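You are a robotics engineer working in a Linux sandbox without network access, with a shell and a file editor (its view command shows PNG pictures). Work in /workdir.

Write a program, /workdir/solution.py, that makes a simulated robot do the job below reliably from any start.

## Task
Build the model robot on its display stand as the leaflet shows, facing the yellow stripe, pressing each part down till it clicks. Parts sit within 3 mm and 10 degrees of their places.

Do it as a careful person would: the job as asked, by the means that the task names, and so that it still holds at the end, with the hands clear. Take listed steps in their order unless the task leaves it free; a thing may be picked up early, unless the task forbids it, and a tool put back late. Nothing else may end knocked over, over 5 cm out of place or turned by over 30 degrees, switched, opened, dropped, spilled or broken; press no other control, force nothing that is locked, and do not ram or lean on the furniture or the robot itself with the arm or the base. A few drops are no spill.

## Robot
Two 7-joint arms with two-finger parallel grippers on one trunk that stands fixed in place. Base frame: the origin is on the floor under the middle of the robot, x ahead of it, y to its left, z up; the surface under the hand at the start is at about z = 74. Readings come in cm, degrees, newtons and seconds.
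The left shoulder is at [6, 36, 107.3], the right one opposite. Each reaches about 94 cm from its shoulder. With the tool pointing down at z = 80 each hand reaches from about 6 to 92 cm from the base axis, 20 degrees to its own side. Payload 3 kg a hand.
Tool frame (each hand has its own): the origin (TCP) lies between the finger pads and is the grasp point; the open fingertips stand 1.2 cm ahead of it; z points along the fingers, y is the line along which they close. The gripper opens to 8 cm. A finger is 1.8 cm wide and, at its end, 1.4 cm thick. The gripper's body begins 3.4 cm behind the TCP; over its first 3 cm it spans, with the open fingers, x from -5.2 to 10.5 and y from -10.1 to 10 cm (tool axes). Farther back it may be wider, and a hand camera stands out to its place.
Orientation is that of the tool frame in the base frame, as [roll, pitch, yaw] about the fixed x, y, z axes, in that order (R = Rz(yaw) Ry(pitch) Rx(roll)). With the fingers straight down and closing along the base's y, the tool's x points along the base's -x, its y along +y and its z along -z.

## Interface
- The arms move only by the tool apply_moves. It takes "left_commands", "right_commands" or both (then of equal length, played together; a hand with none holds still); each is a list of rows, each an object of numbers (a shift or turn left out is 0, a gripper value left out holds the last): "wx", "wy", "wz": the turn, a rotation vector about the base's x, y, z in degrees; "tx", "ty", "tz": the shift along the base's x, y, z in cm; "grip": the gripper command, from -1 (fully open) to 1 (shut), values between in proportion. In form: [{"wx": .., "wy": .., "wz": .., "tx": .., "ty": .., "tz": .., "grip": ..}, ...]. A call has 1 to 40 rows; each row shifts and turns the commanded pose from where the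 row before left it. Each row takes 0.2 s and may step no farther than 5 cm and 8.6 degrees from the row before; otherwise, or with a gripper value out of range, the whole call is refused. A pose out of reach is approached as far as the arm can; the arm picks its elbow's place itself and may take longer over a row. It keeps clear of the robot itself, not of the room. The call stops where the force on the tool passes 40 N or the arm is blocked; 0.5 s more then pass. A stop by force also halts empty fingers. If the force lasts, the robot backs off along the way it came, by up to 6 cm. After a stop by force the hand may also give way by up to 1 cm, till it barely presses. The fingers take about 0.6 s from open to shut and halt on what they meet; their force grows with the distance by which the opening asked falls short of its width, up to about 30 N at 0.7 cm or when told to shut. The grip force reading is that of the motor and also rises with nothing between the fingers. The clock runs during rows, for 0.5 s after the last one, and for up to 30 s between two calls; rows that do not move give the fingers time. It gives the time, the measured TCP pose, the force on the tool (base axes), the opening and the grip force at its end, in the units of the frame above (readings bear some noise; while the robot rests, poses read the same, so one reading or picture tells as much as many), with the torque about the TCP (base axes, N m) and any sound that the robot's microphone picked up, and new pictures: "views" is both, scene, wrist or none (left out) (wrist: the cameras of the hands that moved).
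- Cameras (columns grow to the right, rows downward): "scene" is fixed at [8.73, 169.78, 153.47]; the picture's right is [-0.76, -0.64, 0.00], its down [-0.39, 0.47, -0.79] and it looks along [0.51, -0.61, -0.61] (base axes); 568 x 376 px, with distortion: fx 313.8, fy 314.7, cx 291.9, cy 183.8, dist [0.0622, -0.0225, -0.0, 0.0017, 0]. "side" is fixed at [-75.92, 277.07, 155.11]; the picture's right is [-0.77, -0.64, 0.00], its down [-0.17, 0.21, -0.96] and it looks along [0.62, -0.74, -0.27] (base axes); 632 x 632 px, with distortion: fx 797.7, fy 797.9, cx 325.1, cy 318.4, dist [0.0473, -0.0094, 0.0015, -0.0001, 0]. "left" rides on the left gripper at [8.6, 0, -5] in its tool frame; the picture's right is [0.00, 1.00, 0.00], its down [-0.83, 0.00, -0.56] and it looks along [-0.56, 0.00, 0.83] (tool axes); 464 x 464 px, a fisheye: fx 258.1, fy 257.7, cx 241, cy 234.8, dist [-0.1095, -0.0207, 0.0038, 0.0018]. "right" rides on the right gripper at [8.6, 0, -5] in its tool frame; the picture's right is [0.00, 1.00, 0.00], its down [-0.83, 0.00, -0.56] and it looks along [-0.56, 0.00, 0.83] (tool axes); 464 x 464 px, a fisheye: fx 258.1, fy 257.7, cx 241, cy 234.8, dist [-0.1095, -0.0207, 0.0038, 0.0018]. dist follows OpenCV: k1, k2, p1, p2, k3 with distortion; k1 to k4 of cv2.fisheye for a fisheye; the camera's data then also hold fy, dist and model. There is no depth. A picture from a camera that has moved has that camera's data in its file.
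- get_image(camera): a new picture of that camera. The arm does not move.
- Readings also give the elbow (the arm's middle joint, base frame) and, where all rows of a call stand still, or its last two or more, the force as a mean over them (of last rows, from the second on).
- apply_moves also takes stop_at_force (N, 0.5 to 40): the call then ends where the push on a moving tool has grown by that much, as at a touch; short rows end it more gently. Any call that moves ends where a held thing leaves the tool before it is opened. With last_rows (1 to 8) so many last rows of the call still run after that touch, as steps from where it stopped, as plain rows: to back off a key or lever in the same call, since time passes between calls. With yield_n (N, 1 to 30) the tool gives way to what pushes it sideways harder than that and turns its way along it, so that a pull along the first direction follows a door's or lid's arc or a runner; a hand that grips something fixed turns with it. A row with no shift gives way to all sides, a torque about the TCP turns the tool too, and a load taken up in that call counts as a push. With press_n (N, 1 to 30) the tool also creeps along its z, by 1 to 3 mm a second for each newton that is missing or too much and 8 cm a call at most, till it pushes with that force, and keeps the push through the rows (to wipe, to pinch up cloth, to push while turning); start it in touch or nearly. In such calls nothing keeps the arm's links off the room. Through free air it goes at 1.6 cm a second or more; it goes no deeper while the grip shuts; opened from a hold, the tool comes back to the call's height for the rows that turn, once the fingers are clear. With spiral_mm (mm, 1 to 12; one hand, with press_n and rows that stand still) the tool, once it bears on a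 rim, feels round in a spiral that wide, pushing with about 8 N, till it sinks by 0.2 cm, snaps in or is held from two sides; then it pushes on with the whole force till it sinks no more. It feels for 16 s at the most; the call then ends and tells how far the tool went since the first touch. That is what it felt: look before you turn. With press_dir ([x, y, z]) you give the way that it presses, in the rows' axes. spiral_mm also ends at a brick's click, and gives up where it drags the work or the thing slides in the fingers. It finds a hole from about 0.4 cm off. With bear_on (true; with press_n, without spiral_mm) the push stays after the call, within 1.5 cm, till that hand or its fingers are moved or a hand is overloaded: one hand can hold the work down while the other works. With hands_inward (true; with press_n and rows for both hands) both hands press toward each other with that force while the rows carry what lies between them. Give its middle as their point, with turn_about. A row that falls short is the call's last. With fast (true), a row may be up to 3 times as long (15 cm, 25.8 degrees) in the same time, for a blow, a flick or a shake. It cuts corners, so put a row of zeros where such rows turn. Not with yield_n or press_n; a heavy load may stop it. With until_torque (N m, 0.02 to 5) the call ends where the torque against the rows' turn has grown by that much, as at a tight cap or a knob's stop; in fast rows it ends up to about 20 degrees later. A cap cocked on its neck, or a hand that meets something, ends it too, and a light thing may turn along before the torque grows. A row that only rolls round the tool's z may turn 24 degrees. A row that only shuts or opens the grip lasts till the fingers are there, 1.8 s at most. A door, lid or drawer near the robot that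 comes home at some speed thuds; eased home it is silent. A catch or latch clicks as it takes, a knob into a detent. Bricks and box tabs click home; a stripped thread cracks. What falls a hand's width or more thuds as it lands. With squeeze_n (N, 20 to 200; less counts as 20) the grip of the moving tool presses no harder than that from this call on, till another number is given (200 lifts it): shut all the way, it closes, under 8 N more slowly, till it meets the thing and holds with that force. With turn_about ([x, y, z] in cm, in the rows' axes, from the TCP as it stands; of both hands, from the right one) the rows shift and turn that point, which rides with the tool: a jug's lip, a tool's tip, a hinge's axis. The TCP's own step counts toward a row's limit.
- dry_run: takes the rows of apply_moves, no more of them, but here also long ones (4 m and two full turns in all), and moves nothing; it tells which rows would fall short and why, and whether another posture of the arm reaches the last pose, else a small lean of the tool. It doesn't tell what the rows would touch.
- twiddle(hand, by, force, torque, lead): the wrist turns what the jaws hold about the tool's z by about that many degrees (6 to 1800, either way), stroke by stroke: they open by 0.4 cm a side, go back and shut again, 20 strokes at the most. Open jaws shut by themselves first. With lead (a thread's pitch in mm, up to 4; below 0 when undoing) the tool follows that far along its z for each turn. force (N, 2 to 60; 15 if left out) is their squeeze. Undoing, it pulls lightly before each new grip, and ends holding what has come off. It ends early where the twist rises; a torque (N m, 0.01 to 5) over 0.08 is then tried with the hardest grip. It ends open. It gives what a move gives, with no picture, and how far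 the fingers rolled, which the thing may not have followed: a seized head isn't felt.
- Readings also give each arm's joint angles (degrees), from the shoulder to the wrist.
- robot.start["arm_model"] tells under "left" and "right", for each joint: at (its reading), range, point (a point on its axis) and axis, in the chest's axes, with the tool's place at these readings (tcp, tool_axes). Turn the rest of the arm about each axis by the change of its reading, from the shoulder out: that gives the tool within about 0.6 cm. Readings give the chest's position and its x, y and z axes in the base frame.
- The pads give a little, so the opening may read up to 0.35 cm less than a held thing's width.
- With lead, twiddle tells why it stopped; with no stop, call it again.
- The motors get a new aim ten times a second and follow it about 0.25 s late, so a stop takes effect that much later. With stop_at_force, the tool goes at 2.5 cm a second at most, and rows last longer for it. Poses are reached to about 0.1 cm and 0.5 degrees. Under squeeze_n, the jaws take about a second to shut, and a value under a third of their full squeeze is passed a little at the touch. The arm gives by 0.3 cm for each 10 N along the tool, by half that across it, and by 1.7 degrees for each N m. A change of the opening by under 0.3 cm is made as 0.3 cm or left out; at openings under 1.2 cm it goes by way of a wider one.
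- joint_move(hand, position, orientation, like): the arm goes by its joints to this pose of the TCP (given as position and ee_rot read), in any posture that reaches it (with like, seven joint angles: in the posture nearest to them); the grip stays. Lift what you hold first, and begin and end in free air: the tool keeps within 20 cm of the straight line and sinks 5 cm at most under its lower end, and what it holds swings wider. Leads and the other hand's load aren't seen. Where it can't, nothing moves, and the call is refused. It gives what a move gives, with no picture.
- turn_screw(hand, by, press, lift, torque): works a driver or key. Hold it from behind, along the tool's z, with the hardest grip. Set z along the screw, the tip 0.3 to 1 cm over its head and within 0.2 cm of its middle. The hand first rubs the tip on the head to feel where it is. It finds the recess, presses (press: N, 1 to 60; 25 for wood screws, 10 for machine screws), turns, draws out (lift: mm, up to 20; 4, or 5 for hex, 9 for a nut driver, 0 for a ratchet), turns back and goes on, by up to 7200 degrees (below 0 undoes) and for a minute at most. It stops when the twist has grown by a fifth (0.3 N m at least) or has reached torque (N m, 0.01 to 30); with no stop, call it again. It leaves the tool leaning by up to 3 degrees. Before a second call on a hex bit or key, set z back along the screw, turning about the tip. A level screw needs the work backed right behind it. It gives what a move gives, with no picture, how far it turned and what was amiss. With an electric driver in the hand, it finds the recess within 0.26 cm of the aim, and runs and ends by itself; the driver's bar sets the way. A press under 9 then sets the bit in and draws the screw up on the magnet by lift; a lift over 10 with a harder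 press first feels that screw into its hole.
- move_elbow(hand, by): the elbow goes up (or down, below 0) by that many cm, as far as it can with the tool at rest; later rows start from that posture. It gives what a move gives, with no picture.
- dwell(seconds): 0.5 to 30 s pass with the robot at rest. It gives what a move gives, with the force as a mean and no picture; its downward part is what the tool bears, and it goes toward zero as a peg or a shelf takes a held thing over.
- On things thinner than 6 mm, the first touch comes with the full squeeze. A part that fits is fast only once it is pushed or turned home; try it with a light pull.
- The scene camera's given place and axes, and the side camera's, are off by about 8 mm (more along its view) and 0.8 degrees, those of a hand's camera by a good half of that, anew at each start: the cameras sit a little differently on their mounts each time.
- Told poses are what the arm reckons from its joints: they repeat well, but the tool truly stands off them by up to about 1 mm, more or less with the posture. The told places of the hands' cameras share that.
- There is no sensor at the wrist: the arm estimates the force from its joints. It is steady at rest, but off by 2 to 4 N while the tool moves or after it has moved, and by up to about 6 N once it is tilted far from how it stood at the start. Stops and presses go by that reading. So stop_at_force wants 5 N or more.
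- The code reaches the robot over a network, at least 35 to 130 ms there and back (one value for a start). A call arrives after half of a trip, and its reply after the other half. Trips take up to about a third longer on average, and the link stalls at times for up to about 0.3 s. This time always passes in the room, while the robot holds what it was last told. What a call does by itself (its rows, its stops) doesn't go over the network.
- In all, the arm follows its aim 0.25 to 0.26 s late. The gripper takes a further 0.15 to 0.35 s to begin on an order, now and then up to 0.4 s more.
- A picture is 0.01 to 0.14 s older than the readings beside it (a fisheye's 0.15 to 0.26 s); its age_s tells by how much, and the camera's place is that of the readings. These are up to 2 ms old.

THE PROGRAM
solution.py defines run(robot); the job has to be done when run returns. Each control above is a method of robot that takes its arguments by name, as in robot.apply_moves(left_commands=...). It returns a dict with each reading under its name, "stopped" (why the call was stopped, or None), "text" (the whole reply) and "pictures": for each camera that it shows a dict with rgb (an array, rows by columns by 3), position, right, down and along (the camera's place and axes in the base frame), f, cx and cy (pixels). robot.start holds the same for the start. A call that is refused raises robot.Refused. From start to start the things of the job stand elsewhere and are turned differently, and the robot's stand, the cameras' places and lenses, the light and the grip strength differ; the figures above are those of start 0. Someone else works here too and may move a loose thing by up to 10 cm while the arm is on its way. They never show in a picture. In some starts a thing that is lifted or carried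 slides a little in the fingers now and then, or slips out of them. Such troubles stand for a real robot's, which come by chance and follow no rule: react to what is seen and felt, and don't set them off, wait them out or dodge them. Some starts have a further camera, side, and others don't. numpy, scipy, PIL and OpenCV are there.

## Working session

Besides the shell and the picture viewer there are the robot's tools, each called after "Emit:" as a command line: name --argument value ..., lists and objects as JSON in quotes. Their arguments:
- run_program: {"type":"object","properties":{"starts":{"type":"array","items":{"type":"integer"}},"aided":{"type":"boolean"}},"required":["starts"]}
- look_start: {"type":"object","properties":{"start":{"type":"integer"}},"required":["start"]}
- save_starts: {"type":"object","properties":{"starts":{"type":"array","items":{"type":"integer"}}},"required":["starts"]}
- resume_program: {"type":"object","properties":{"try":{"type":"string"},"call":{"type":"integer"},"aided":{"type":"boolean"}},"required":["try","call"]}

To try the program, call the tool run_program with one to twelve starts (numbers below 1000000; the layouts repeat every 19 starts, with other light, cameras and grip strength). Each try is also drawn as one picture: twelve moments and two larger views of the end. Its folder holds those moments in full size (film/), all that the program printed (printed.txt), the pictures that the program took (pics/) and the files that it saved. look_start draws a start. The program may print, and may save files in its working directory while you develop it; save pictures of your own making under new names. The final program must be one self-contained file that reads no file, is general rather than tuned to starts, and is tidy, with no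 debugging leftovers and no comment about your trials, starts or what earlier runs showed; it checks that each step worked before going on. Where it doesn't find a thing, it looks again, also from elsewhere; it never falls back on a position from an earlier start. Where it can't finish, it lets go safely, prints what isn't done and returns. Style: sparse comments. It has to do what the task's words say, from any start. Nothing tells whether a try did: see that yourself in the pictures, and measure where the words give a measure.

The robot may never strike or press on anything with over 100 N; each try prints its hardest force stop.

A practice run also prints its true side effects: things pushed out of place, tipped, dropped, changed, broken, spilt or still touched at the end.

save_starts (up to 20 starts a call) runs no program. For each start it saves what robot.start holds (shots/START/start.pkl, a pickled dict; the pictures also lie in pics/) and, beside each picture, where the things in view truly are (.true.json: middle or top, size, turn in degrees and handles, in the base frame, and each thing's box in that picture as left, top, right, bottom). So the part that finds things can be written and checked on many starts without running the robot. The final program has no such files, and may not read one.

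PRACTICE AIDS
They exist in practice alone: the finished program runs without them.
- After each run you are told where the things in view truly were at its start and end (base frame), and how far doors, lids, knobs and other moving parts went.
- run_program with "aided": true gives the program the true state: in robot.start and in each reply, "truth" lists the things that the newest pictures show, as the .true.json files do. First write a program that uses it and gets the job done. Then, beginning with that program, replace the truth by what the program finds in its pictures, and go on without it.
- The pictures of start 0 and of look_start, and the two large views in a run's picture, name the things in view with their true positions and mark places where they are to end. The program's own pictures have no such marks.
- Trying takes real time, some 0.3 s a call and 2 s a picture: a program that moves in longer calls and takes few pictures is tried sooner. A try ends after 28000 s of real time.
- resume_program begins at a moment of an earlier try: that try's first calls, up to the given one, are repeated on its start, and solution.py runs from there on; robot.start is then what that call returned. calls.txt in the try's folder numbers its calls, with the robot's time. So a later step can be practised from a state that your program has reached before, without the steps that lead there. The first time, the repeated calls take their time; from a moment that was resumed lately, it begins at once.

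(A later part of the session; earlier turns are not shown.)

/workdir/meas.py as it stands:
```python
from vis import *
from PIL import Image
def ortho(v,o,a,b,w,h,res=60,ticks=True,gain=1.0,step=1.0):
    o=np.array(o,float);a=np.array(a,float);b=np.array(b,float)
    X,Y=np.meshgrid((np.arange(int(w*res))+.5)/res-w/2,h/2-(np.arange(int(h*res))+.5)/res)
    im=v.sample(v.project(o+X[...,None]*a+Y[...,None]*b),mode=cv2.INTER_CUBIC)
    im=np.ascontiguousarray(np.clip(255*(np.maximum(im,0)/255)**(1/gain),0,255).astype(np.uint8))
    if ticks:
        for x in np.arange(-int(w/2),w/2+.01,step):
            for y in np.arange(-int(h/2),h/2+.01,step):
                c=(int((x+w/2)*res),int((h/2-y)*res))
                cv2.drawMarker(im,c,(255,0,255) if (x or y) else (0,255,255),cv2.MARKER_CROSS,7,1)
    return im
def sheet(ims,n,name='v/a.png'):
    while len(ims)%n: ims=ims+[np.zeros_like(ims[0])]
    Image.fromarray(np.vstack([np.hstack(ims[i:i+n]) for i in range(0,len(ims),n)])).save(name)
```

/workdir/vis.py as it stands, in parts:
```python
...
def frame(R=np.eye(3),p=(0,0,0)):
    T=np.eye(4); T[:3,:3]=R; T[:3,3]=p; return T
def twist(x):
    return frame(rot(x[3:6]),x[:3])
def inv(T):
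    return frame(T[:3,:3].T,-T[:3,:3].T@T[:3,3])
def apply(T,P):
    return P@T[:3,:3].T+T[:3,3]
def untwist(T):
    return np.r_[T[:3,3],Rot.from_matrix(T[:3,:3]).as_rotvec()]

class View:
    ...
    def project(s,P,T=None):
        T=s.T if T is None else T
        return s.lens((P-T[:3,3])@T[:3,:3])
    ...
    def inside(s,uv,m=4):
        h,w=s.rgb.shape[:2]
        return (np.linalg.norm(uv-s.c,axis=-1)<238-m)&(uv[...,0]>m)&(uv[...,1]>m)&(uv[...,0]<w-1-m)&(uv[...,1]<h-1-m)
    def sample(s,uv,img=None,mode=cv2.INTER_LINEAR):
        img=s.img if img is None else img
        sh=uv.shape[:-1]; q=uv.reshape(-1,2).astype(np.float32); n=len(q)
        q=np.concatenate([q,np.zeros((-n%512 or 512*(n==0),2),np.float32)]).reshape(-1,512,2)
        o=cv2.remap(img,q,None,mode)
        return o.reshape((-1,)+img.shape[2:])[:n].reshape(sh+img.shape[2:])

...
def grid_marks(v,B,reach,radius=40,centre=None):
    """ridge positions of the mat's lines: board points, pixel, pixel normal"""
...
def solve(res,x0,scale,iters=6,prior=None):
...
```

View /workdir/v/a.png

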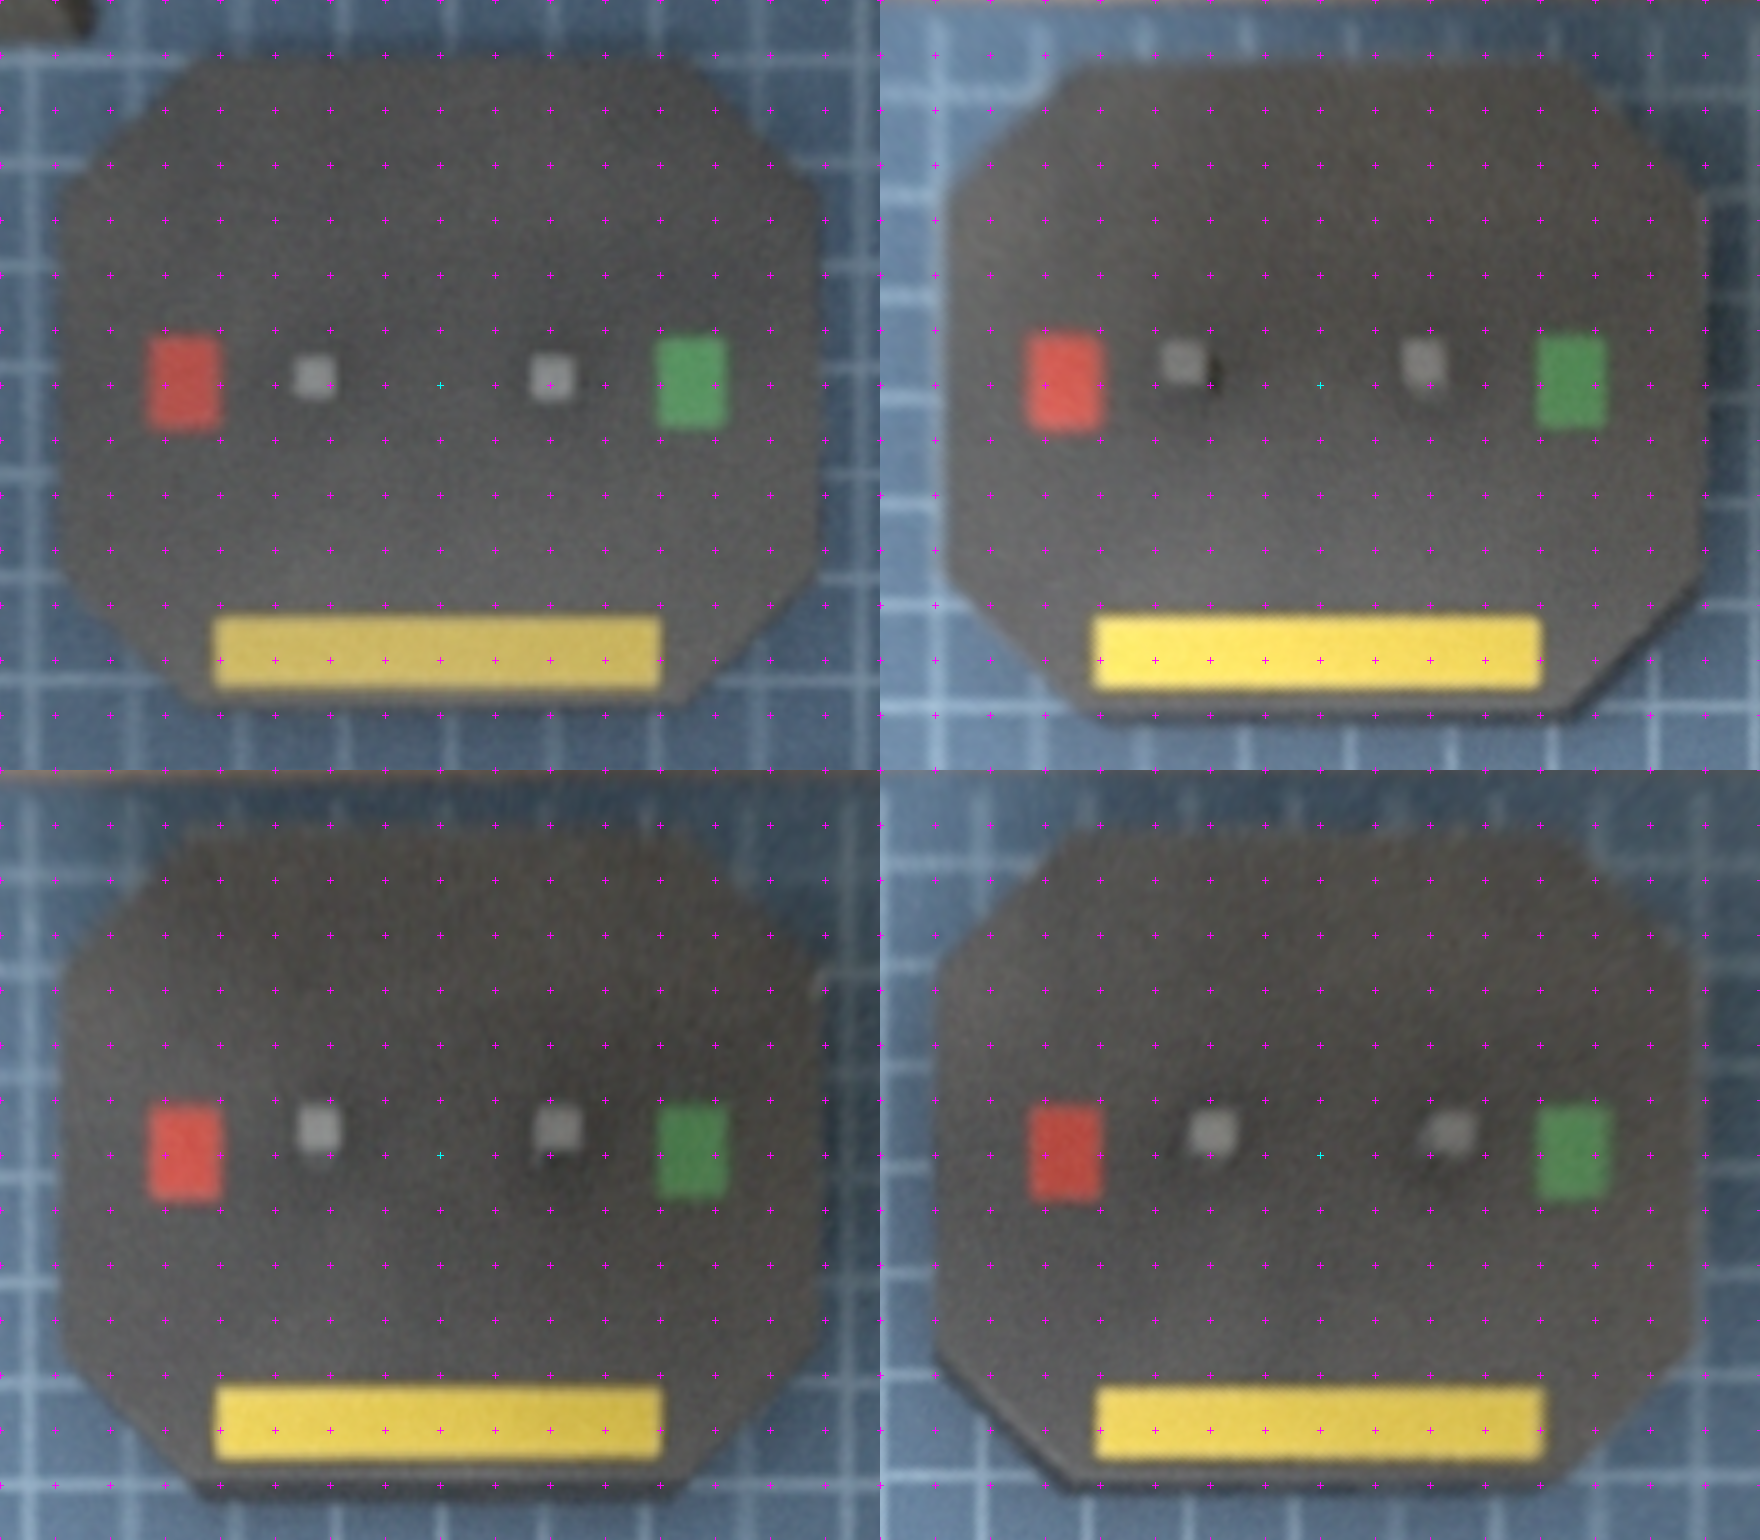

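```bash
cd /workdir; cat > cal2.py <<'E'
import pickle,sys
from vis import *
from meas import *
np.set_printoptions(precision=3,suppress=True,linewidth=160)
MARKS=np.array([[3.5,4.6,1.42],[3.5,-4.6,1.42],[-1.4,0,1.42]])
def marks(v,B):
    out=[]
    for k,P in enumerate(apply(B,MARKS)):
        res=20; w,h=(13,5) if k==2 else (5,5)
        r,g,b=ortho(v,P,B[:3,1],B[:3,0],w,h,res,False).astype(float).transpose(2,0,1)
        m=[r-1.6*g,g-1.15*np.maximum(r,b),np.minimum(r,g)-1.3*b][k]
        n,lab,st,ce=cv2.connectedComponentsWithStats((m>max(3,.45*np.percentile(m,99))).astype(np.uint8))
        if n<2: return None
        i=1+st[1:,4].argmax()
        out.append(v.project(P+B[:3,1]*((ce[i,0]+.5)/res-w/2)+B[:3,0]*(h/2-(ce[i,1]+.5)/res)))
    return np.array(out)
def calib(L,B0,verbose=True):
    fix={}
    for h in ('left','right'):
        V=[View(l['pic']) for l in L if l['hand']==h]
        if not V: continue
        near=[View(l['pic']) for l in L if l['hand']==h and l['tag']=='stand']
        B=B0.copy()
        M=[marks(v,B) for v in near]
        x,r=solve(lambda x:np.concatenate([(v.project(apply(B,MARKS),v.told@twist(x))-m).ravel() for v,m in zip(near,M)]),np.zeros(6),3,6,np.array([1,1,.3,1e4,1e4,1e4]))
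        F=twist(x)
        if verbose: print(h,'marks',x,np.abs(r).max())
        for it,(reach,rad) in enumerate([(.6,12),(.5,30),(.3,60),(.3,60)]):
            VV=near if it<2 else V
            M=[]
            for v in VV:
                v.T=v.told@F
                M.append(grid_marks(v,B,reach,rad,v.T[:3,3]*.6+.4*B[:3,3]))
            def res(x):
                Fx=F@twist(x[:6]); Bx=B@twist(x[6:])
                return np.concatenate([((v.project(apply(Bx,p),v.told@Fx)-u)*n).sum(1) for v,(p,u,n) in zip(VV,M)])
            x,r=solve(res,np.zeros(12),1+3*reach,4,np.array([1,1,1,1e3,1e3,1e3,1e3,1e3,1e3,1e6,1e6,1e6])*(1 if it>1 else 30))
            F=F@twist(x[:6]); B=B@twist(x[6:])
        if verbose: print(h,len(r),np.median(np.abs(r)),untwist(F)*[1,1,1,57.3,57.3,57.3],untwist(B)*[1,1,1,57.3,57.3,57.3])
        fix[h]=F
    return fix
def pin(v,B,n=2):
    for reach in (.4,.25)[:n]:
        p,u,nn=grid_marks(v,B,reach)
        if len(p)<10: return 0,0
        x,r=solve(lambda x:((v.project(apply(B,p),v.T@twist(x))-u)*nn).sum(1),np.zeros(6),.5,4,np.array([100,100,100,1e5,1e5,1e5]))
        v.T=v.T@twist(x)
    return len(r),np.median(np.abs(r))
def process(run,x,y,verbose=False):
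    L=pickle.load(open(f'runs/{run}/log.pkl','rb'))
    B=frame(p=[x,y,74.8])
    fix=calib(L,B)
    for l in L:
        v=View(l['pic'],fix[l['hand']]); T0=v.T.copy()
        n,r=pin(v,B); l['T']=v.T
        D=v.T@inv(T0)
        if verbose: print(l['hand'],'%-22s'%l['tag'],n,round(r,3),'tcp err',apply(D,l['pose'][0])-l['pose'][0],untwist(D)[3:]*57.3)
    pickle.dump(L,open(f'runs/{run}/cal.pkl','wb'))
def load(run):
    L=pickle.load(open(f'runs/{run}/cal.pkl','rb'))
    for l in L:
        l['v']=View(l['pic']); l['v'].T=l['T']; l['tr']={t['name']:t for t in l['truth'] or []}
    return L
if __name__=='__main__':
    process(sys.argv[1],float(sys.argv[2]),float(sys.argv[3]),len(sys.argv)>4)
E
python3 cal2.py 004_start9 63.5 0 v | head -34
```

```text
left marks [ 0.528 -0.595 -1.124  0.002  0.002  0.008] 2.217051745440557
left 11427 0.22601276657590025 [ 0.4   -0.507 -1.251  0.637  0.176  0.189] [63.367 -0.165 74.723  0.018  0.09  -0.113]
right marks [ 0.131  0.18  -0.794 -0.     0.002  0.001] 0.5025513976226534
right 13499 0.24001977455008655 [ 0.158  0.092 -0.821 -0.18   0.012  0.03 ] [63.441 -0.04  74.81  -0.009  0.098  0.002]
left stand                  720 0.16 tcp err [0.108 0.169 0.086] [-0.041 -0.103  0.013]
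left stand                  558 0.192 tcp err [0.096 0.129 0.084] [ 0.057 -0.189  0.12 ]
left stand                  686 0.182 tcp err [0.09  0.171 0.089] [-0.017 -0.13   0.096]
left stand                  541 0.188 tcp err [0.099 0.151 0.12 ] [-0.029 -0.132  0.099]
left red trimmed leg        532 0.198 tcp err [0.122 0.149 0.037] [-0.001 -0.042  0.095]
left red trimmed leg        362 0.205 tcp err [0.094 0.136 0.027] [ 0.013 -0.083  0.138]
left red trimmed leg        366 0.182 tcp err [0.114 0.148 0.032] [ 0.081 -0.236  0.166]
left red trimmed leg        361 0.194 tcp err [0.08  0.111 0.067] [ 0.048 -0.084  0.207]
left robot waist            519 0.178 tcp err [0.061 0.164 0.052] [-0.013 -0.068  0.109]
left robot waist            362 0.184 tcp err [0.082 0.148 0.051] [-0.025 -0.09   0.137]
left robot waist            338 0.19 tcp err [0.086 0.139 0.052] [ 0.042 -0.074  0.196]
left robot waist            355 0.188 tcp err [0.06  0.11  0.087] [ 0.006 -0.059  0.18 ]
left robot chest            675 0.193 tcp err [0.064 0.171 0.075] [-0.048 -0.127  0.063]
left robot chest            551 0.185 tcp err [0.054 0.149 0.044] [ 0.026 -0.14   0.134]
left robot chest            632 0.205 tcp err [0.058 0.158 0.082] [ 0.014 -0.146  0.153]
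left robot chest            544 0.198 tcp err [0.037 0.156 0.078] [-0.    -0.165  0.129]
left robot backpack         349 0.207 tcp err [0.038 0.15  0.093] [ 0.028 -0.015  0.09 ]
left robot backpack         254 0.186 tcp err [0.038 0.16  0.053] [-0.032 -0.11   0.068]
left robot backpack         244 0.171 tcp err [0.018 0.136 0.086] [ 0.115 -0.095  0.206]
left robot backpack         278 0.206 tcp err [0.013 0.116 0.093] [ 0.108 -0.017  0.228]
left red trimmed arm        350 0.186 tcp err [0.13  0.144 0.019] [-0.016 -0.038  0.05 ]
left red trimmed arm        272 0.191 tcp err [0.127 0.105 0.025] [ 0.059 -0.121  0.128]
left red trimmed arm        185 0.182 tcp err [0.111 0.151 0.051] [-0.017 -0.168  0.11 ]
left red trimmed arm        245 0.192 tcp err [0.09  0.149 0.065] [-0.058 -0.078  0.132]
left red shoulder guard     376 0.212 tcp err [0.06  0.163 0.062] [-0.007  0.001  0.129]
left red shoulder guard     308 0.193 tcp err [0.047 0.177 0.029] [ 0.048 -0.065  0.108]
left red shoulder guard     201 0.164 tcp err [0.074 0.133 0.065] [ 0.052 -0.05   0.169]
left red shoulder guard     259 0.191 tcp err [0.044 0.138 0.097] [ 0.037 -0.098  0.236]
right stand                  642 0.176 tcp err [ 0.043  0.081 -0.007] [-0.111 -0.05  -0.014]
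right stand                  547 0.179 tcp err [0.05  0.053 0.008] [-0.068 -0.073 -0.005]
```

```bash
cd /workdir; cat > model.py <<'E'
from vis import *
from scipy.spatial import ConvexHull
from scipy.ndimage import gaussian_filter1d
import itertools
MAT=['dark','grey','white','orange','red','green','yellow','teal','wood','mat']

def box(c,x0,x1,y0,y1,z0,z1,r=0.):
    lo,hi=np.array([x0,y0,z0],float),np.array([x1,y1,z1],float)
    k=np.minimum(.586*r,.45*(hi-lo))
    S=np.array(list(itertools.product((-1,1),repeat=3)))
    V=np.vstack([(lo+hi)/2+S*((hi-lo)/2-k*(1-e)) for e in np.eye(3)])
    return c,np.unique(V.round(6),axis=0),r>0
def rod(c,x,y,*rings,axis=2,n=16):
    a=np.arange(n)*2*np.pi/n
    V=np.vstack([np.c_[x+r*np.cos(a),y+r*np.sin(a),np.full(n,z)] for z,r in rings])
    return c,np.roll(V,(axis+1)%3,1),True
def slab(c,outline,z0,z1,axis=2):
    V=np.array([(x,y,z) for x,y in outline for z in (z0,z1)],float)
    return c,np.roll(V,(axis+1)%3,1),False

class Shape:
    def __init__(s,solids,step=.2):
        s.solids=solids; planes=[]; E=[]
        for i,(c,V,soft) in enumerate(solids):
            h=ConvexHull(V); eq=h.equations
            _,keep=np.unique(eq.round(4)+0.,axis=0,return_index=True); planes.append(eq[keep])
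            for f,nb in enumerate(h.neighbors):
                for j,g in enumerate(nb):
                    if g>f and eq[f,:3]@eq[g,:3]<.999:
                        a,b=V[np.delete(h.simplices[f],j)]; L=np.linalg.norm(b-a); n=max(1,round(L/step))
                        for t in (np.arange(n)+.5)/n:
                            E.append(np.r_[a+t*(b-a),(b-a)/L,eq[f,:3],eq[g,:3],L/n,i,soft])
        E=np.array(E); s.ep,s.et,s.n1,s.n2=E[:,:3],E[:,3:6],E[:,6:9],E[:,9:12]; s.el=E[:,12]; s.es=E[:,13].astype(int); s.soft=E[:,14]>0
        s.planes=np.vstack(planes); s.first=np.cumsum([0]+[len(p) for p in planes[:-1]])
        s.mat=np.array([MAT.index(c) for c,_,_ in solids])
        s.verts=np.vstack([V for _,V,_ in solids]); s.lo,s.hi=s.verts.min(0),s.verts.max(0); s.mid=(s.lo+s.hi)/2
    def cast(s,o,D):
        """first hit of rays o+t*D: t (inf for none), solid index"""
        den=D@s.planes[:,:3].T; num=-(s.planes[:,:3]@o+s.planes[:,3])
        t=num/np.where(np.abs(den)<1e-9,1e-9,den)
        near=np.maximum.reduceat(np.where(den<=-1e-9,t,-np.inf),s.first,1); far=np.minimum.reduceat(np.where(den>-1e-9,t,np.inf),s.first,1)
        near[(near>far)|(far<0)]=np.inf
        i=near.argmin(1); return near[np.arange(len(D)),i],i
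    def outline(s,o,creases=True):
        """visible edge samples seen from o: index, material inside, material outside (-1 background), outward direction"""
        D=s.ep-o; a=(D*s.n1).sum(1)<0; b=(D*s.n2).sum(1)<0
        i=np.flatnonzero((a!=b)|(a&b&~s.soft&creases)); D=D[i]
        L=np.linalg.norm(D,axis=1)
        n=np.cross(s.et[i],D); n/=np.linalg.norm(n,axis=1)[:,None]+1e-9
        n*=np.sign((n*(s.n1[i]+s.n2[i])).sum(1)+1e-9)[:,None]
        t0,k0=s.cast(o,D-n*.02); t1,k1=s.cast(o,D+n*.06)
        ok=(k0==s.es[i])&np.isfinite(t0)
        t1s,k1s=s.cast(o,D+n*.01)
        ok&=(t1s>1-.06/L)
        out=np.where(np.isfinite(t1),s.mat[k1],-1)
        return i[ok],s.mat[k0][ok],out[ok],n[ok],(a&b)[i][ok]

def draw(v,shape,T,size=10,px=480,gain=1.3,centre=None,others=(),lines=True):
    c=apply(T,shape.mid) if centre is None else np.array(centre); o=v.T[:3,3]; d=(c-o)/np.linalg.norm(c-o)
    u=np.cross(d,[0,0,1.])
    if np.linalg.norm(u)<.3: u=-v.T[:3,0]; u=u-d*(u@d)
    u/=np.linalg.norm(u); w=np.cross(u,d)
    from meas import ortho
    im=ortho(v,c,u,w,size,size,px/size,False,gain)
    if lines:
      for sh,TT in [(shape,T)]+list(others):
        i,m0,m1,n,cr=sh.outline(apply(inv(TT),o))
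        for k in range(len(i)):
            P=apply(TT,sh.ep[i[k]]+np.outer([-.25,.25],sh.et[i[k]])*sh.el[i[k]])
            Q=o+(P-o)*((c-o)@d/np.maximum((P-o)@d,.1))[:,None]-c
            q=np.c_[(Q@u/size+.5)*px,(.5-Q@w/size)*px]
            cv2.line(im,tuple(np.round(q[0]*16-8).astype(int)),tuple(np.round(q[1]*16-8).astype(int)),(0,255,255) if cr[k] else (255,0,255),1,cv2.LINE_AA,4)
    return im

def plain_edges(v,shape,T,reach):
    """edge search without colour knowledge (for model building)"""
    o=apply(inv(T),v.T[:3,3]); i,m0,m1,n,cr=shape.outline(o)
    keep=(m0!=m1)|cr; i,n,cr=i[keep],n[keep],cr[keep]
    P=apply(T,shape.ep[i]); uv=v.project(P); t=v.project(P+shape.et[i]@T[:3,:3].T*.01)-uv
    ln=np.linalg.norm(t,axis=1)+1e-9; t/=ln[:,None]; nn=np.c_[t[:,1],-t[:,0]]
    s=np.arange(-reach-2,reach+2.01,.25)
    c=v.sample(uv[:,None,None]+nn[:,None,None]*s[:,None,None]+t[:,None,None]*np.array([-1.5,0,1.5])[:,None],mode=cv2.INTER_CUBIC).mean(2)
    g=np.linalg.norm(gaussian_filter1d(c,2,axis=1,order=1),axis=2)[:,7:-7]*4; s=s[7:-7]
    j=(g*np.exp(-.5*(s/reach)**2))[:,1:-1].argmax(1)+1; r=np.arange(len(i))
    a,b,c=g[r,j-1],g[r,j],g[r,j+1]
    off=s[j]+.25*np.clip(.5*(a-c)/np.minimum(a-2*b+c,-1e-6),-1,1)
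    w=np.clip(b/10,0,1)*(b>=a)*(b>=c)*np.minimum(shape.el[i]*ln*100/3,1.5)*v.inside(uv)*np.where(cr,.3,1)
    return i,uv+nn*off[:,None],nn,w

def fit_plain(views,shape,T,reaches=(6,5,4,3,2,2,1.5)):
    C=frame(p=shape.mid)
    for reach in reaches:
        M=[plain_edges(v,shape,T,reach) for v in views]
        f=lambda x:np.concatenate([np.sqrt(w)*((v.project(apply(T@C@twist(x)@inv(C),shape.ep[i]))-u)*n).sum(1) for v,(i,u,n,w) in zip(views,M)])
        x,r=solve(f,np.zeros(6),reach/3,3,np.array([10,10,10,100,100,100]))
        T=T@C@twist(x)@inv(C)
    return T,np.median(np.abs(r[r!=0]))
E
cat > parts.py <<'E'
from model import *
def peg(x,y,z): return box('grey',x-.35,x+.35,y-.35,y+.35,z,z+.7)
def mirror(S,a,b): return [(b if c==a else c,V*[-1,1,1],s) for c,V,s in S]
leg=[box('dark',-1.5,1.5,-3.1,1.7,0,1.2,.1),box('orange',-1.3,1.3,-1.4,1.4,1.2,4.6,.3),box('white',-1,1,-1,1,4.6,6.8,.25),peg(0,0,6.8),
     box('orange',-1.1,1.1,-3,-1.8,1.2,1.5,.1),box('green',-.9,.9,-1.95,-1.4,3.5,5.2,.2),box('green',1.3,1.7,-.8,.8,2,4,.15)]
arm=[box('grey',-.8,3.2,-.9,.9,0,1.2,.1),peg(2.1,0,1.2),box('white',1.4,2.9,-.8,.8,-2.8,0,.15),box('orange',1.1,3.2,-3.5,1.1,-4.7,-2.8,.2),
     box('green',1.05,3.25,-4.1,-3.5,-4.75,-2.75,.05),box('dark',1.3,3,-5.7,-4.1,-4.5,-3,.1),peg(2.1,-4.9,-3)]
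guard=[box('green',-1.4,1.4,-1.5,1.5,0,1.55,.3),box('white',-.9,.9,-1.1,1.1,1.55,1.6)]
S={'green trimmed leg':leg,'red trimmed leg':mirror(leg,'green','red'),
'green trimmed arm':arm,'red trimmed arm':mirror(arm,'green','red'),
'green shoulder guard':guard,'red shoulder guard':mirror(guard,'green','red'),
'robot waist':[box('grey',-3.2,3.2,-1.5,1.5,0,1.7,.12),peg(0,0,1.7),box('orange',-.8,.8,-1.9,-1.5,.1,1.6,.1),box('white',1.3,2.9,-1.65,-1.5,.3,1.4,.05),box('white',-2.9,-1.3,-1.65,-1.5,.3,1.4,.05)],
'robot chest':[box('dark',-1.8,1.8,-1.3,1.3,0,1,.1),box('orange',-2.4,2.4,-1.7,1.7,1,4.4,.35),peg(0,0,4.4),box('green',2.4,4.3,-.9,.9,1.4,2.4,.08),box('red',-4.3,-2.4,-.9,.9,1.4,2.4,.08),peg(3.5,0,2.4),peg(-3.5,0,2.4),
   box('grey',-.9,.9,1.7,3.5,1,1.8,.08),peg(0,2.8,1.8),box('teal',-1.2,1.2,-1.8,-1.7,2.2,3.6)],
'robot backpack':[box('grey',-1.9,1.9,-.95,.95,0,3.2,.15),rod('dark',1.1,0,(3.2,.55),(4.6,.55)),rod('dark',-1.1,0,(3.2,.55),(4.6,.55)),box('yellow',-.8,.8,.95,1,.6,2.5)],
'robot head':[box('white',-1.4,1.4,-1.35,1.35,0,2.6,.25),rod('grey',0,0,(2.6,.28),(3.2,.28)),rod('orange',0,1.3,(1.4,.6),(1.5,.6),axis=0),rod('orange',0,1.3,(-1.5,.6),(-1.4,.6),axis=0),box('teal',-1.1,1.1,-1.45,-1.35,1.2,2)],
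'yellow beacon':[rod('dark',0,0,(0,.8),(.7,.8)),rod('yellow',0,0,(.7,.8),(1.3,.8),(1.7,.6),(2,.25))],
'robot shield':[box('grey',-.7,.7,-1.2,.7,0,1.4,.08),slab('white',[(3,-2),(3,2),(-1.5,2),(-3,1),(-3,-1),(-1.5,-2)],-1.6,-1.2,axis=1)],
'robot mallet':[box('dark',-.7,.7,-.7,.7,0,1.4,.08),rod('grey',0,0,(1.4,.35),(4,.35)),box('yellow',-.8,.8,-1.5,1.5,4,5.6,.12)],
}
SH={k:Shape(v) for k,v in S.items()}
E
cat > init9.py <<'E'
from parts import *
from cal2 import *
def R3(*a):
    M=np.eye(3)
    for ax,d in zip(a[::2],a[1::2]): M=M@Rot.from_euler(ax,d,degrees=True).as_matrix()
    return M
def from_truth(t,sh,lie):
    R=R3('z',t['yaw'])@lie
    return frame(R,np.array(t['centre'])-R@sh.mid)
if __name__=='__main__':
    L=load('004_start9')
    ims=[]
    for n,lie in [('red trimmed leg',R3('z',-90,'y',90,'z',180)),('green trimmed leg',R3('z',-90,'y',90,'z',180)),('robot waist',R3()),('robot chest',R3()),('robot backpack',R3('x',90)),('red shoulder guard',R3()),('robot head',R3()),('robot mallet',R3('z',-90,'y',90,'z',180)),('robot shield',R3('x',90)),('yellow beacon',R3('x',90)),('red trimmed arm',R3('z',-90,'y',104)),('green trimmed arm',R3('z',-90,'y',60))]:
        ls=[l for l in L if l['tag']==n]
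        T=from_truth(ls[0]['tr'][n],SH[n],lie)
        ims.append(draw(ls[0]['v'],SH[n],T,10,400))
    sheet(ims,4)
E
python3 init9.py
```

```text
(no output)
```

View /workdir/v/a.png

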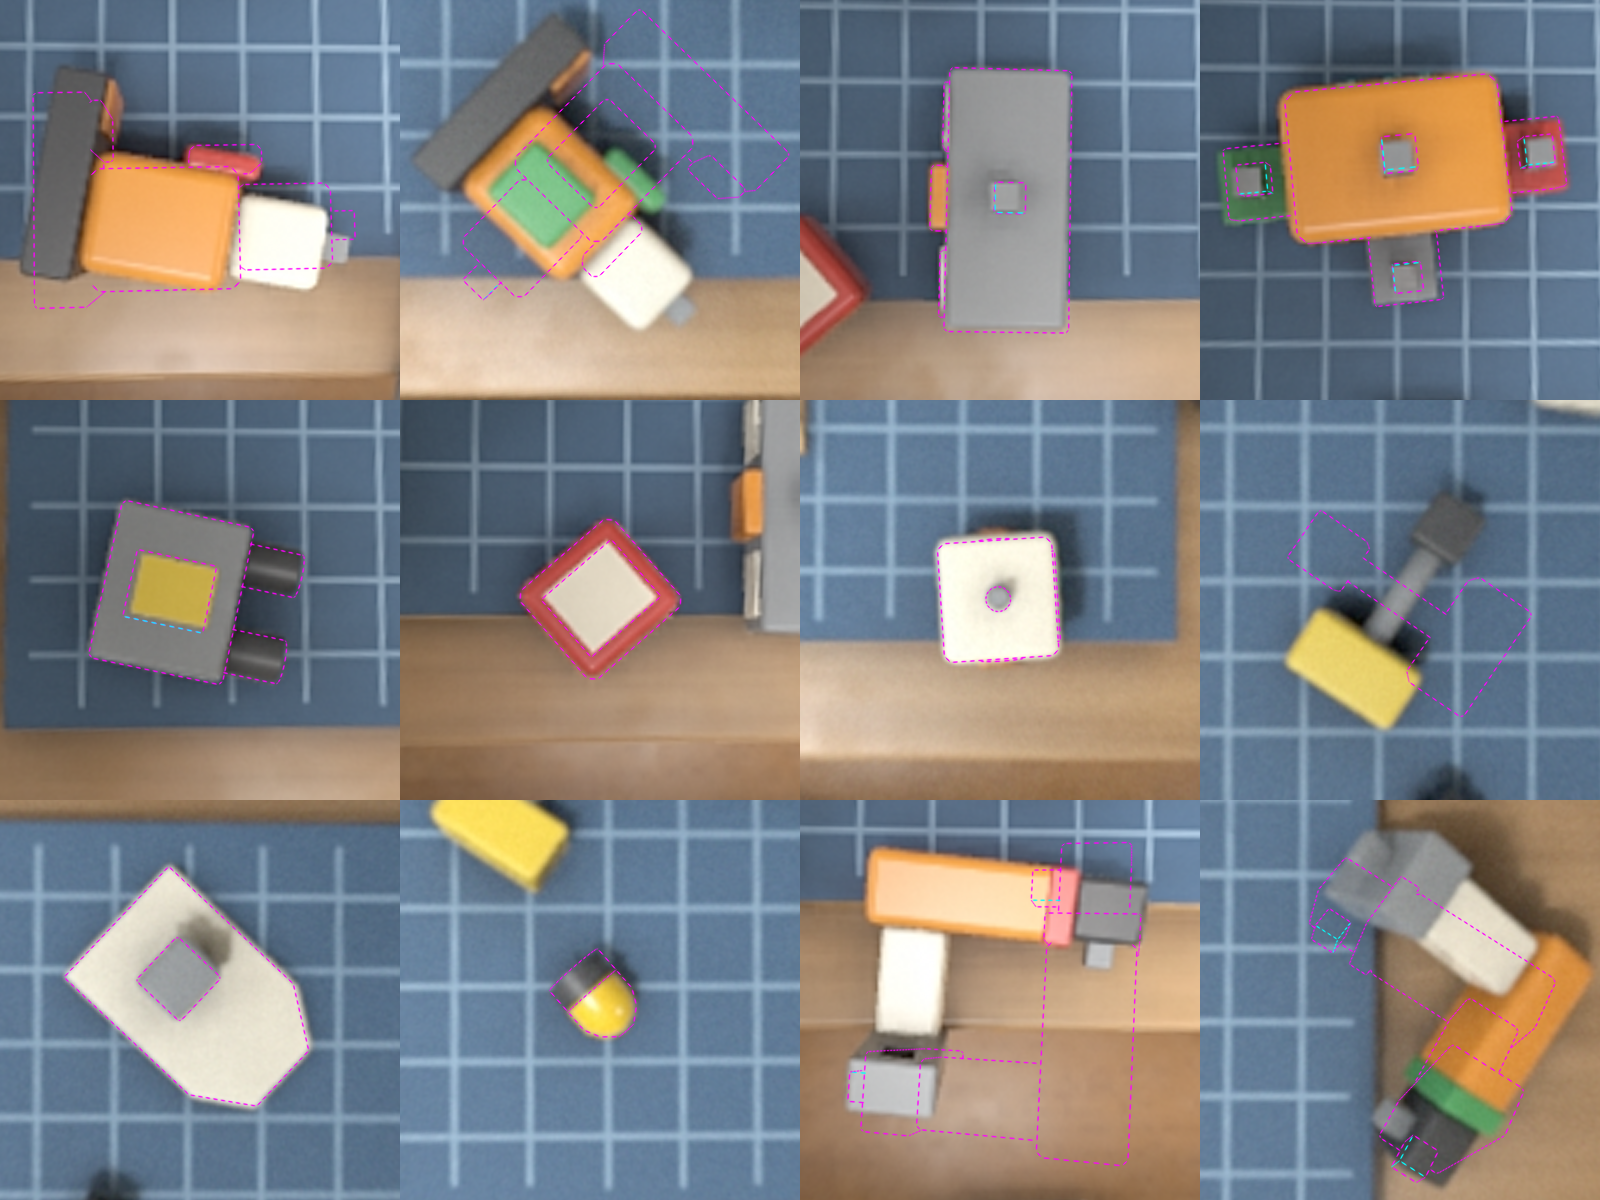

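```bash
cd /workdir; cat > dims.py <<'E'
from init9 import *
def fit_dims(name,obs,solids,iters=4,prior=30,show=True):
    """obs: list of [views,T]; stretches every solid's bounding box"""
    solids=list(solids); base=[np.r_[V.min(0),V.max(0)] for _,V,_ in solids]
    for it in range(iters):
        sh=Shape(solids); reach=[3,2.5,2,1.5,1.5,1.5][it]
        bb=np.array([np.r_[V.min(0),V.max(0)] for _,V,_ in solids])
        al=(sh.ep-bb[sh.es,:3])/(bb[sh.es,3:]-bb[sh.es,:3])
        nd=6*len(solids); N=nd+6*len(obs); H=np.zeros((N,N)); g=np.zeros(N); rs=[]
        for k,o in enumerate(obs):
            for v in o[0]:
                T=o[1]; i,u,n,w=plain_edges(v,sh,T,reach); P=sh.ep[i]
                r=((v.project(apply(T,P))-u)*n).sum(1)
                G=np.stack([((v.project(apply(T,P+e*1e-4))-u)*n).sum(1)-r for e in np.eye(3)],1)/1e-4
                J=np.zeros((len(i),N)); J[:,nd+6*k:nd+6*k+3]=G; J[:,nd+6*k+3:nd+6*k+6]=np.cross(P,G)
                for a in range(3):
                    J[np.arange(len(i)),6*sh.es[i]+a]=G[:,a]*(1-al[i,a]); J[np.arange(len(i)),6*sh.es[i]+3+a]=G[:,a]*al[i,a]
                ww=w/(1+(r/(reach/3))**2); H+=J.T@(J*ww[:,None]); g+=J.T@(ww*r); rs.append(r[w>.3])
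        info=np.diag(H)[:nd].reshape(-1,6).copy()
        pr=np.r_[np.full(nd,prior*10.),np.full(N-nd,1.)]
        g[:nd]+=pr[:nd]*(bb-np.array(base)).ravel()
        x=-np.linalg.solve(H+np.diag(pr),g)
        nb=bb+x[:nd].reshape(-1,6)
        solids=[(c,n_[:3]+(V-b[:3])/(b[3:]-b[:3])*(n_[3:]-n_[:3]),s) for (c,V,s),b,n_ in zip(solids,bb,nb)]
        for k,o in enumerate(obs): o[1]=o[1]@twist(x[nd+6*k:nd+6*k+6])
    print(name,'median res %.2f'%np.median(np.abs(np.concatenate(rs))))
    for (c,V,s),b,inf in zip(solids,nb,info):
        print('   %-7s'%c,' '.join('%6.2f%s'%(b[j],' ' if inf[j]>3000 else '?') for j in (0,3,1,4,2,5)))
    return solids
def poses9(L):
    P={}
    for n,lie in [('red trimmed leg',R3('z',82,'y',-90)),('green trimmed leg',R3('z',180,'y',-92)),('robot waist',R3()),('robot chest',R3()),('robot backpack',R3('x',90)),('red shoulder guard',R3()),('green shoulder guard',R3()),('robot head',R3()),('robot mallet',R3('y',-89)),('robot shield',R3('x',90)),('yellow beacon',R3('x',90)),('red trimmed arm',R3('y',-104)),('green trimmed arm',R3('y',-60))]:
        ls=[l for l in L if l['tag']==n]
        T=from_truth(ls[0]['tr'][n],SH[n],lie); V=[l['v'] for l in ls]
        T,r=fit_plain(V,SH[n],T,(10,8,6,5,4,3,2,2)); P[n]=[V,T]
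    return P
if __name__=='__main__':
    L=load('004_start9'); P=poses9(L); ims=[]
    for n,o in P.items():
        s=fit_dims(n,[o],S[n]); sh=Shape(s)
        ims+=[draw(o[0][k],sh,o[1],9,360) for k in (1,3)]
    sheet(ims[:16],4); sheet(ims[16:],4,'v/b.png')
E
python3 dims.py
```

```text
red trimmed leg median res 0.21
   dark     -1.47?   1.48   -3.07?   1.67    0.04    1.18 
   orange   -1.27?   1.28   -1.38    1.37    1.25    4.59 
   white    -1.00?   0.93?  -0.97    0.99    4.62    6.78 
   grey     -0.34?   0.36?  -0.42?   0.36?   6.83?   7.50?
   orange   -1.09?   1.09?  -2.99?  -1.81?   1.20?   1.41?
   red      -0.90?   0.91?  -1.90   -1.40?   3.50?   5.20?
   red      -1.70?  -1.30?  -0.80?   0.80?   2.00?   4.00?
green trimmed leg median res 0.12
   dark     -1.49?   1.46?  -3.07?   1.68?   0.01    1.19 
   orange   -1.30?   1.31?  -1.40    1.39    1.23    4.58 
   white    -0.98?   0.99?  -0.98    0.98    4.61?   6.79?
   grey     -0.35?   0.35?  -0.37?   0.35?   6.82?   7.51?
   orange   -1.10?   1.11?  -3.02?  -1.82?   1.18?   1.50?
   green    -0.90?   0.89?  -1.94?  -1.39?   3.50?   5.20?
   green     1.30?   1.71?  -0.77    0.79?   1.98?   4.01?
robot waist median res 0.18
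   grey     -3.17    3.17   -1.52    1.47    0.04?   1.64 
   grey     -0.35?   0.34?  -0.38?   0.35?   1.70?   2.39?
   orange   -0.79?   0.79?  -1.90   -1.50?   0.10?   1.59?
   white     1.28?   2.90?  -1.62   -1.51?   0.33?   1.40?
   white    -2.90?  -1.28?  -1.60   -1.49?   0.32?   1.40?
robot chest median res 0.22
   dark     -1.80?   1.80?  -1.30?   1.30?  -0.00?   1.00?
   orange   -2.46    2.45   -1.76    1.69    1.07?   4.30 
   grey     -0.36?   0.34   -0.35?   0.36?   4.36?   5.10?
   green     2.40?   4.32   -0.89?   0.88?   1.40?   2.41?
   red      -4.29?  -2.40?  -0.87?   0.88?   1.40?   2.40?
   grey      3.17?   3.85?  -0.34?   0.35?   2.41?   3.12?
   grey     -3.88?  -3.15?  -0.32?   0.36?   2.40?   3.13?
   grey     -0.84    0.89?   1.72?   3.47    1.02?   1.78?
   grey     -0.35?   0.32?   2.46?   3.15?   1.80?   2.49?
   teal     -1.20?   1.20?  -1.80?  -1.70?   2.20?   3.60?
robot backpack median res 0.20
   grey     -1.89    1.88   -1.01?   0.92   -0.00    3.18 
   dark      0.54?   1.67?  -0.54?   0.56?   3.20?   4.59?
   dark     -1.66   -0.56?  -0.53?   0.57?   3.18?   4.57 
   yellow   -0.69    0.71    0.98?   1.00?   0.60?   2.58 
red shoulder guard median res 0.09
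   red      -1.38    1.38   -1.49    1.47   -0.01?   1.54?
   white    -0.91    0.91   -1.01    1.02    1.58?   1.60 
green shoulder guard median res 0.10
   green    -1.40    1.40   -1.49    1.50    0.01?   1.54?
   white    -0.92    0.92   -1.05    1.03    1.57?   1.59 
robot head median res 0.10
   white    -1.46    1.46   -1.37    1.40    0.02?   2.61 
   grey     -0.28?   0.29?  -0.28?   0.29?   2.61?   3.20?
   orange    1.40?   1.50?  -0.60?   0.60?   0.70?   1.90?
   orange   -1.50?  -1.40?  -0.60?   0.60?   0.69?   1.90?
   teal     -1.12?   1.10?  -1.45?  -1.40?   1.19?   1.99?
robot mallet median res 0.09
   dark     -0.68?   0.68?  -0.68?   0.68?  -0.00?   1.37?
   grey     -0.35?   0.35?  -0.37?   0.37    1.42?   4.00?
   yellow   -0.77?   0.78   -1.49    1.48    4.02    5.58 
robot shield median res 0.10
   grey     -0.70?   0.72?  -1.20?   0.71?   0.00    1.38?
   white    -2.02    2.00   -1.58?  -1.23?  -2.99    3.01 
yellow beacon median res 0.11
   dark     -0.79?   0.78?  -0.79?   0.80?   0.00    0.70?
   yellow   -0.78    0.79   -0.79?   0.78?   0.70    2.00?
red trimmed arm median res 0.25
   grey     -3.20?   0.79?  -0.91?   0.91?  -0.02?   1.20?
   grey     -2.45?  -1.75?  -0.35?   0.35?   1.20?   1.90?
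   white    -2.90?  -1.40?  -0.81?   0.80?  -2.80?   0.01?
   orange   -3.21?  -1.12?  -3.48?   1.11?  -4.71?  -2.82 
   red      -3.25?  -1.04?  -4.09?  -3.51?  -4.75?  -2.74?
   dark     -2.99?  -1.29?  -5.72?  -4.11?  -4.48?  -2.99?
   grey     -2.45?  -1.76?  -5.24?  -4.55?  -3.00?  -2.29?
green trimmed arm median res 0.12
   grey     -0.80?   3.20?  -0.92?   0.90?  -0.02?   1.19?
   grey      1.74?   2.43?  -0.36?   0.33?   1.20?   1.91?
   white     1.42?   2.91?  -0.88    0.78?  -2.80?  -0.00?
   orange    1.13?   3.19   -3.50?   1.08?  -4.67   -2.86 
   green     1.06?   3.25?  -4.08?  -3.49?  -4.73?  -2.75?
   dark      1.29?   2.97?  -5.67   -4.09?  -4.52   -2.98?
   grey      1.77?   2.45?  -5.19?  -4.51?  -2.97?  -2.30 
```

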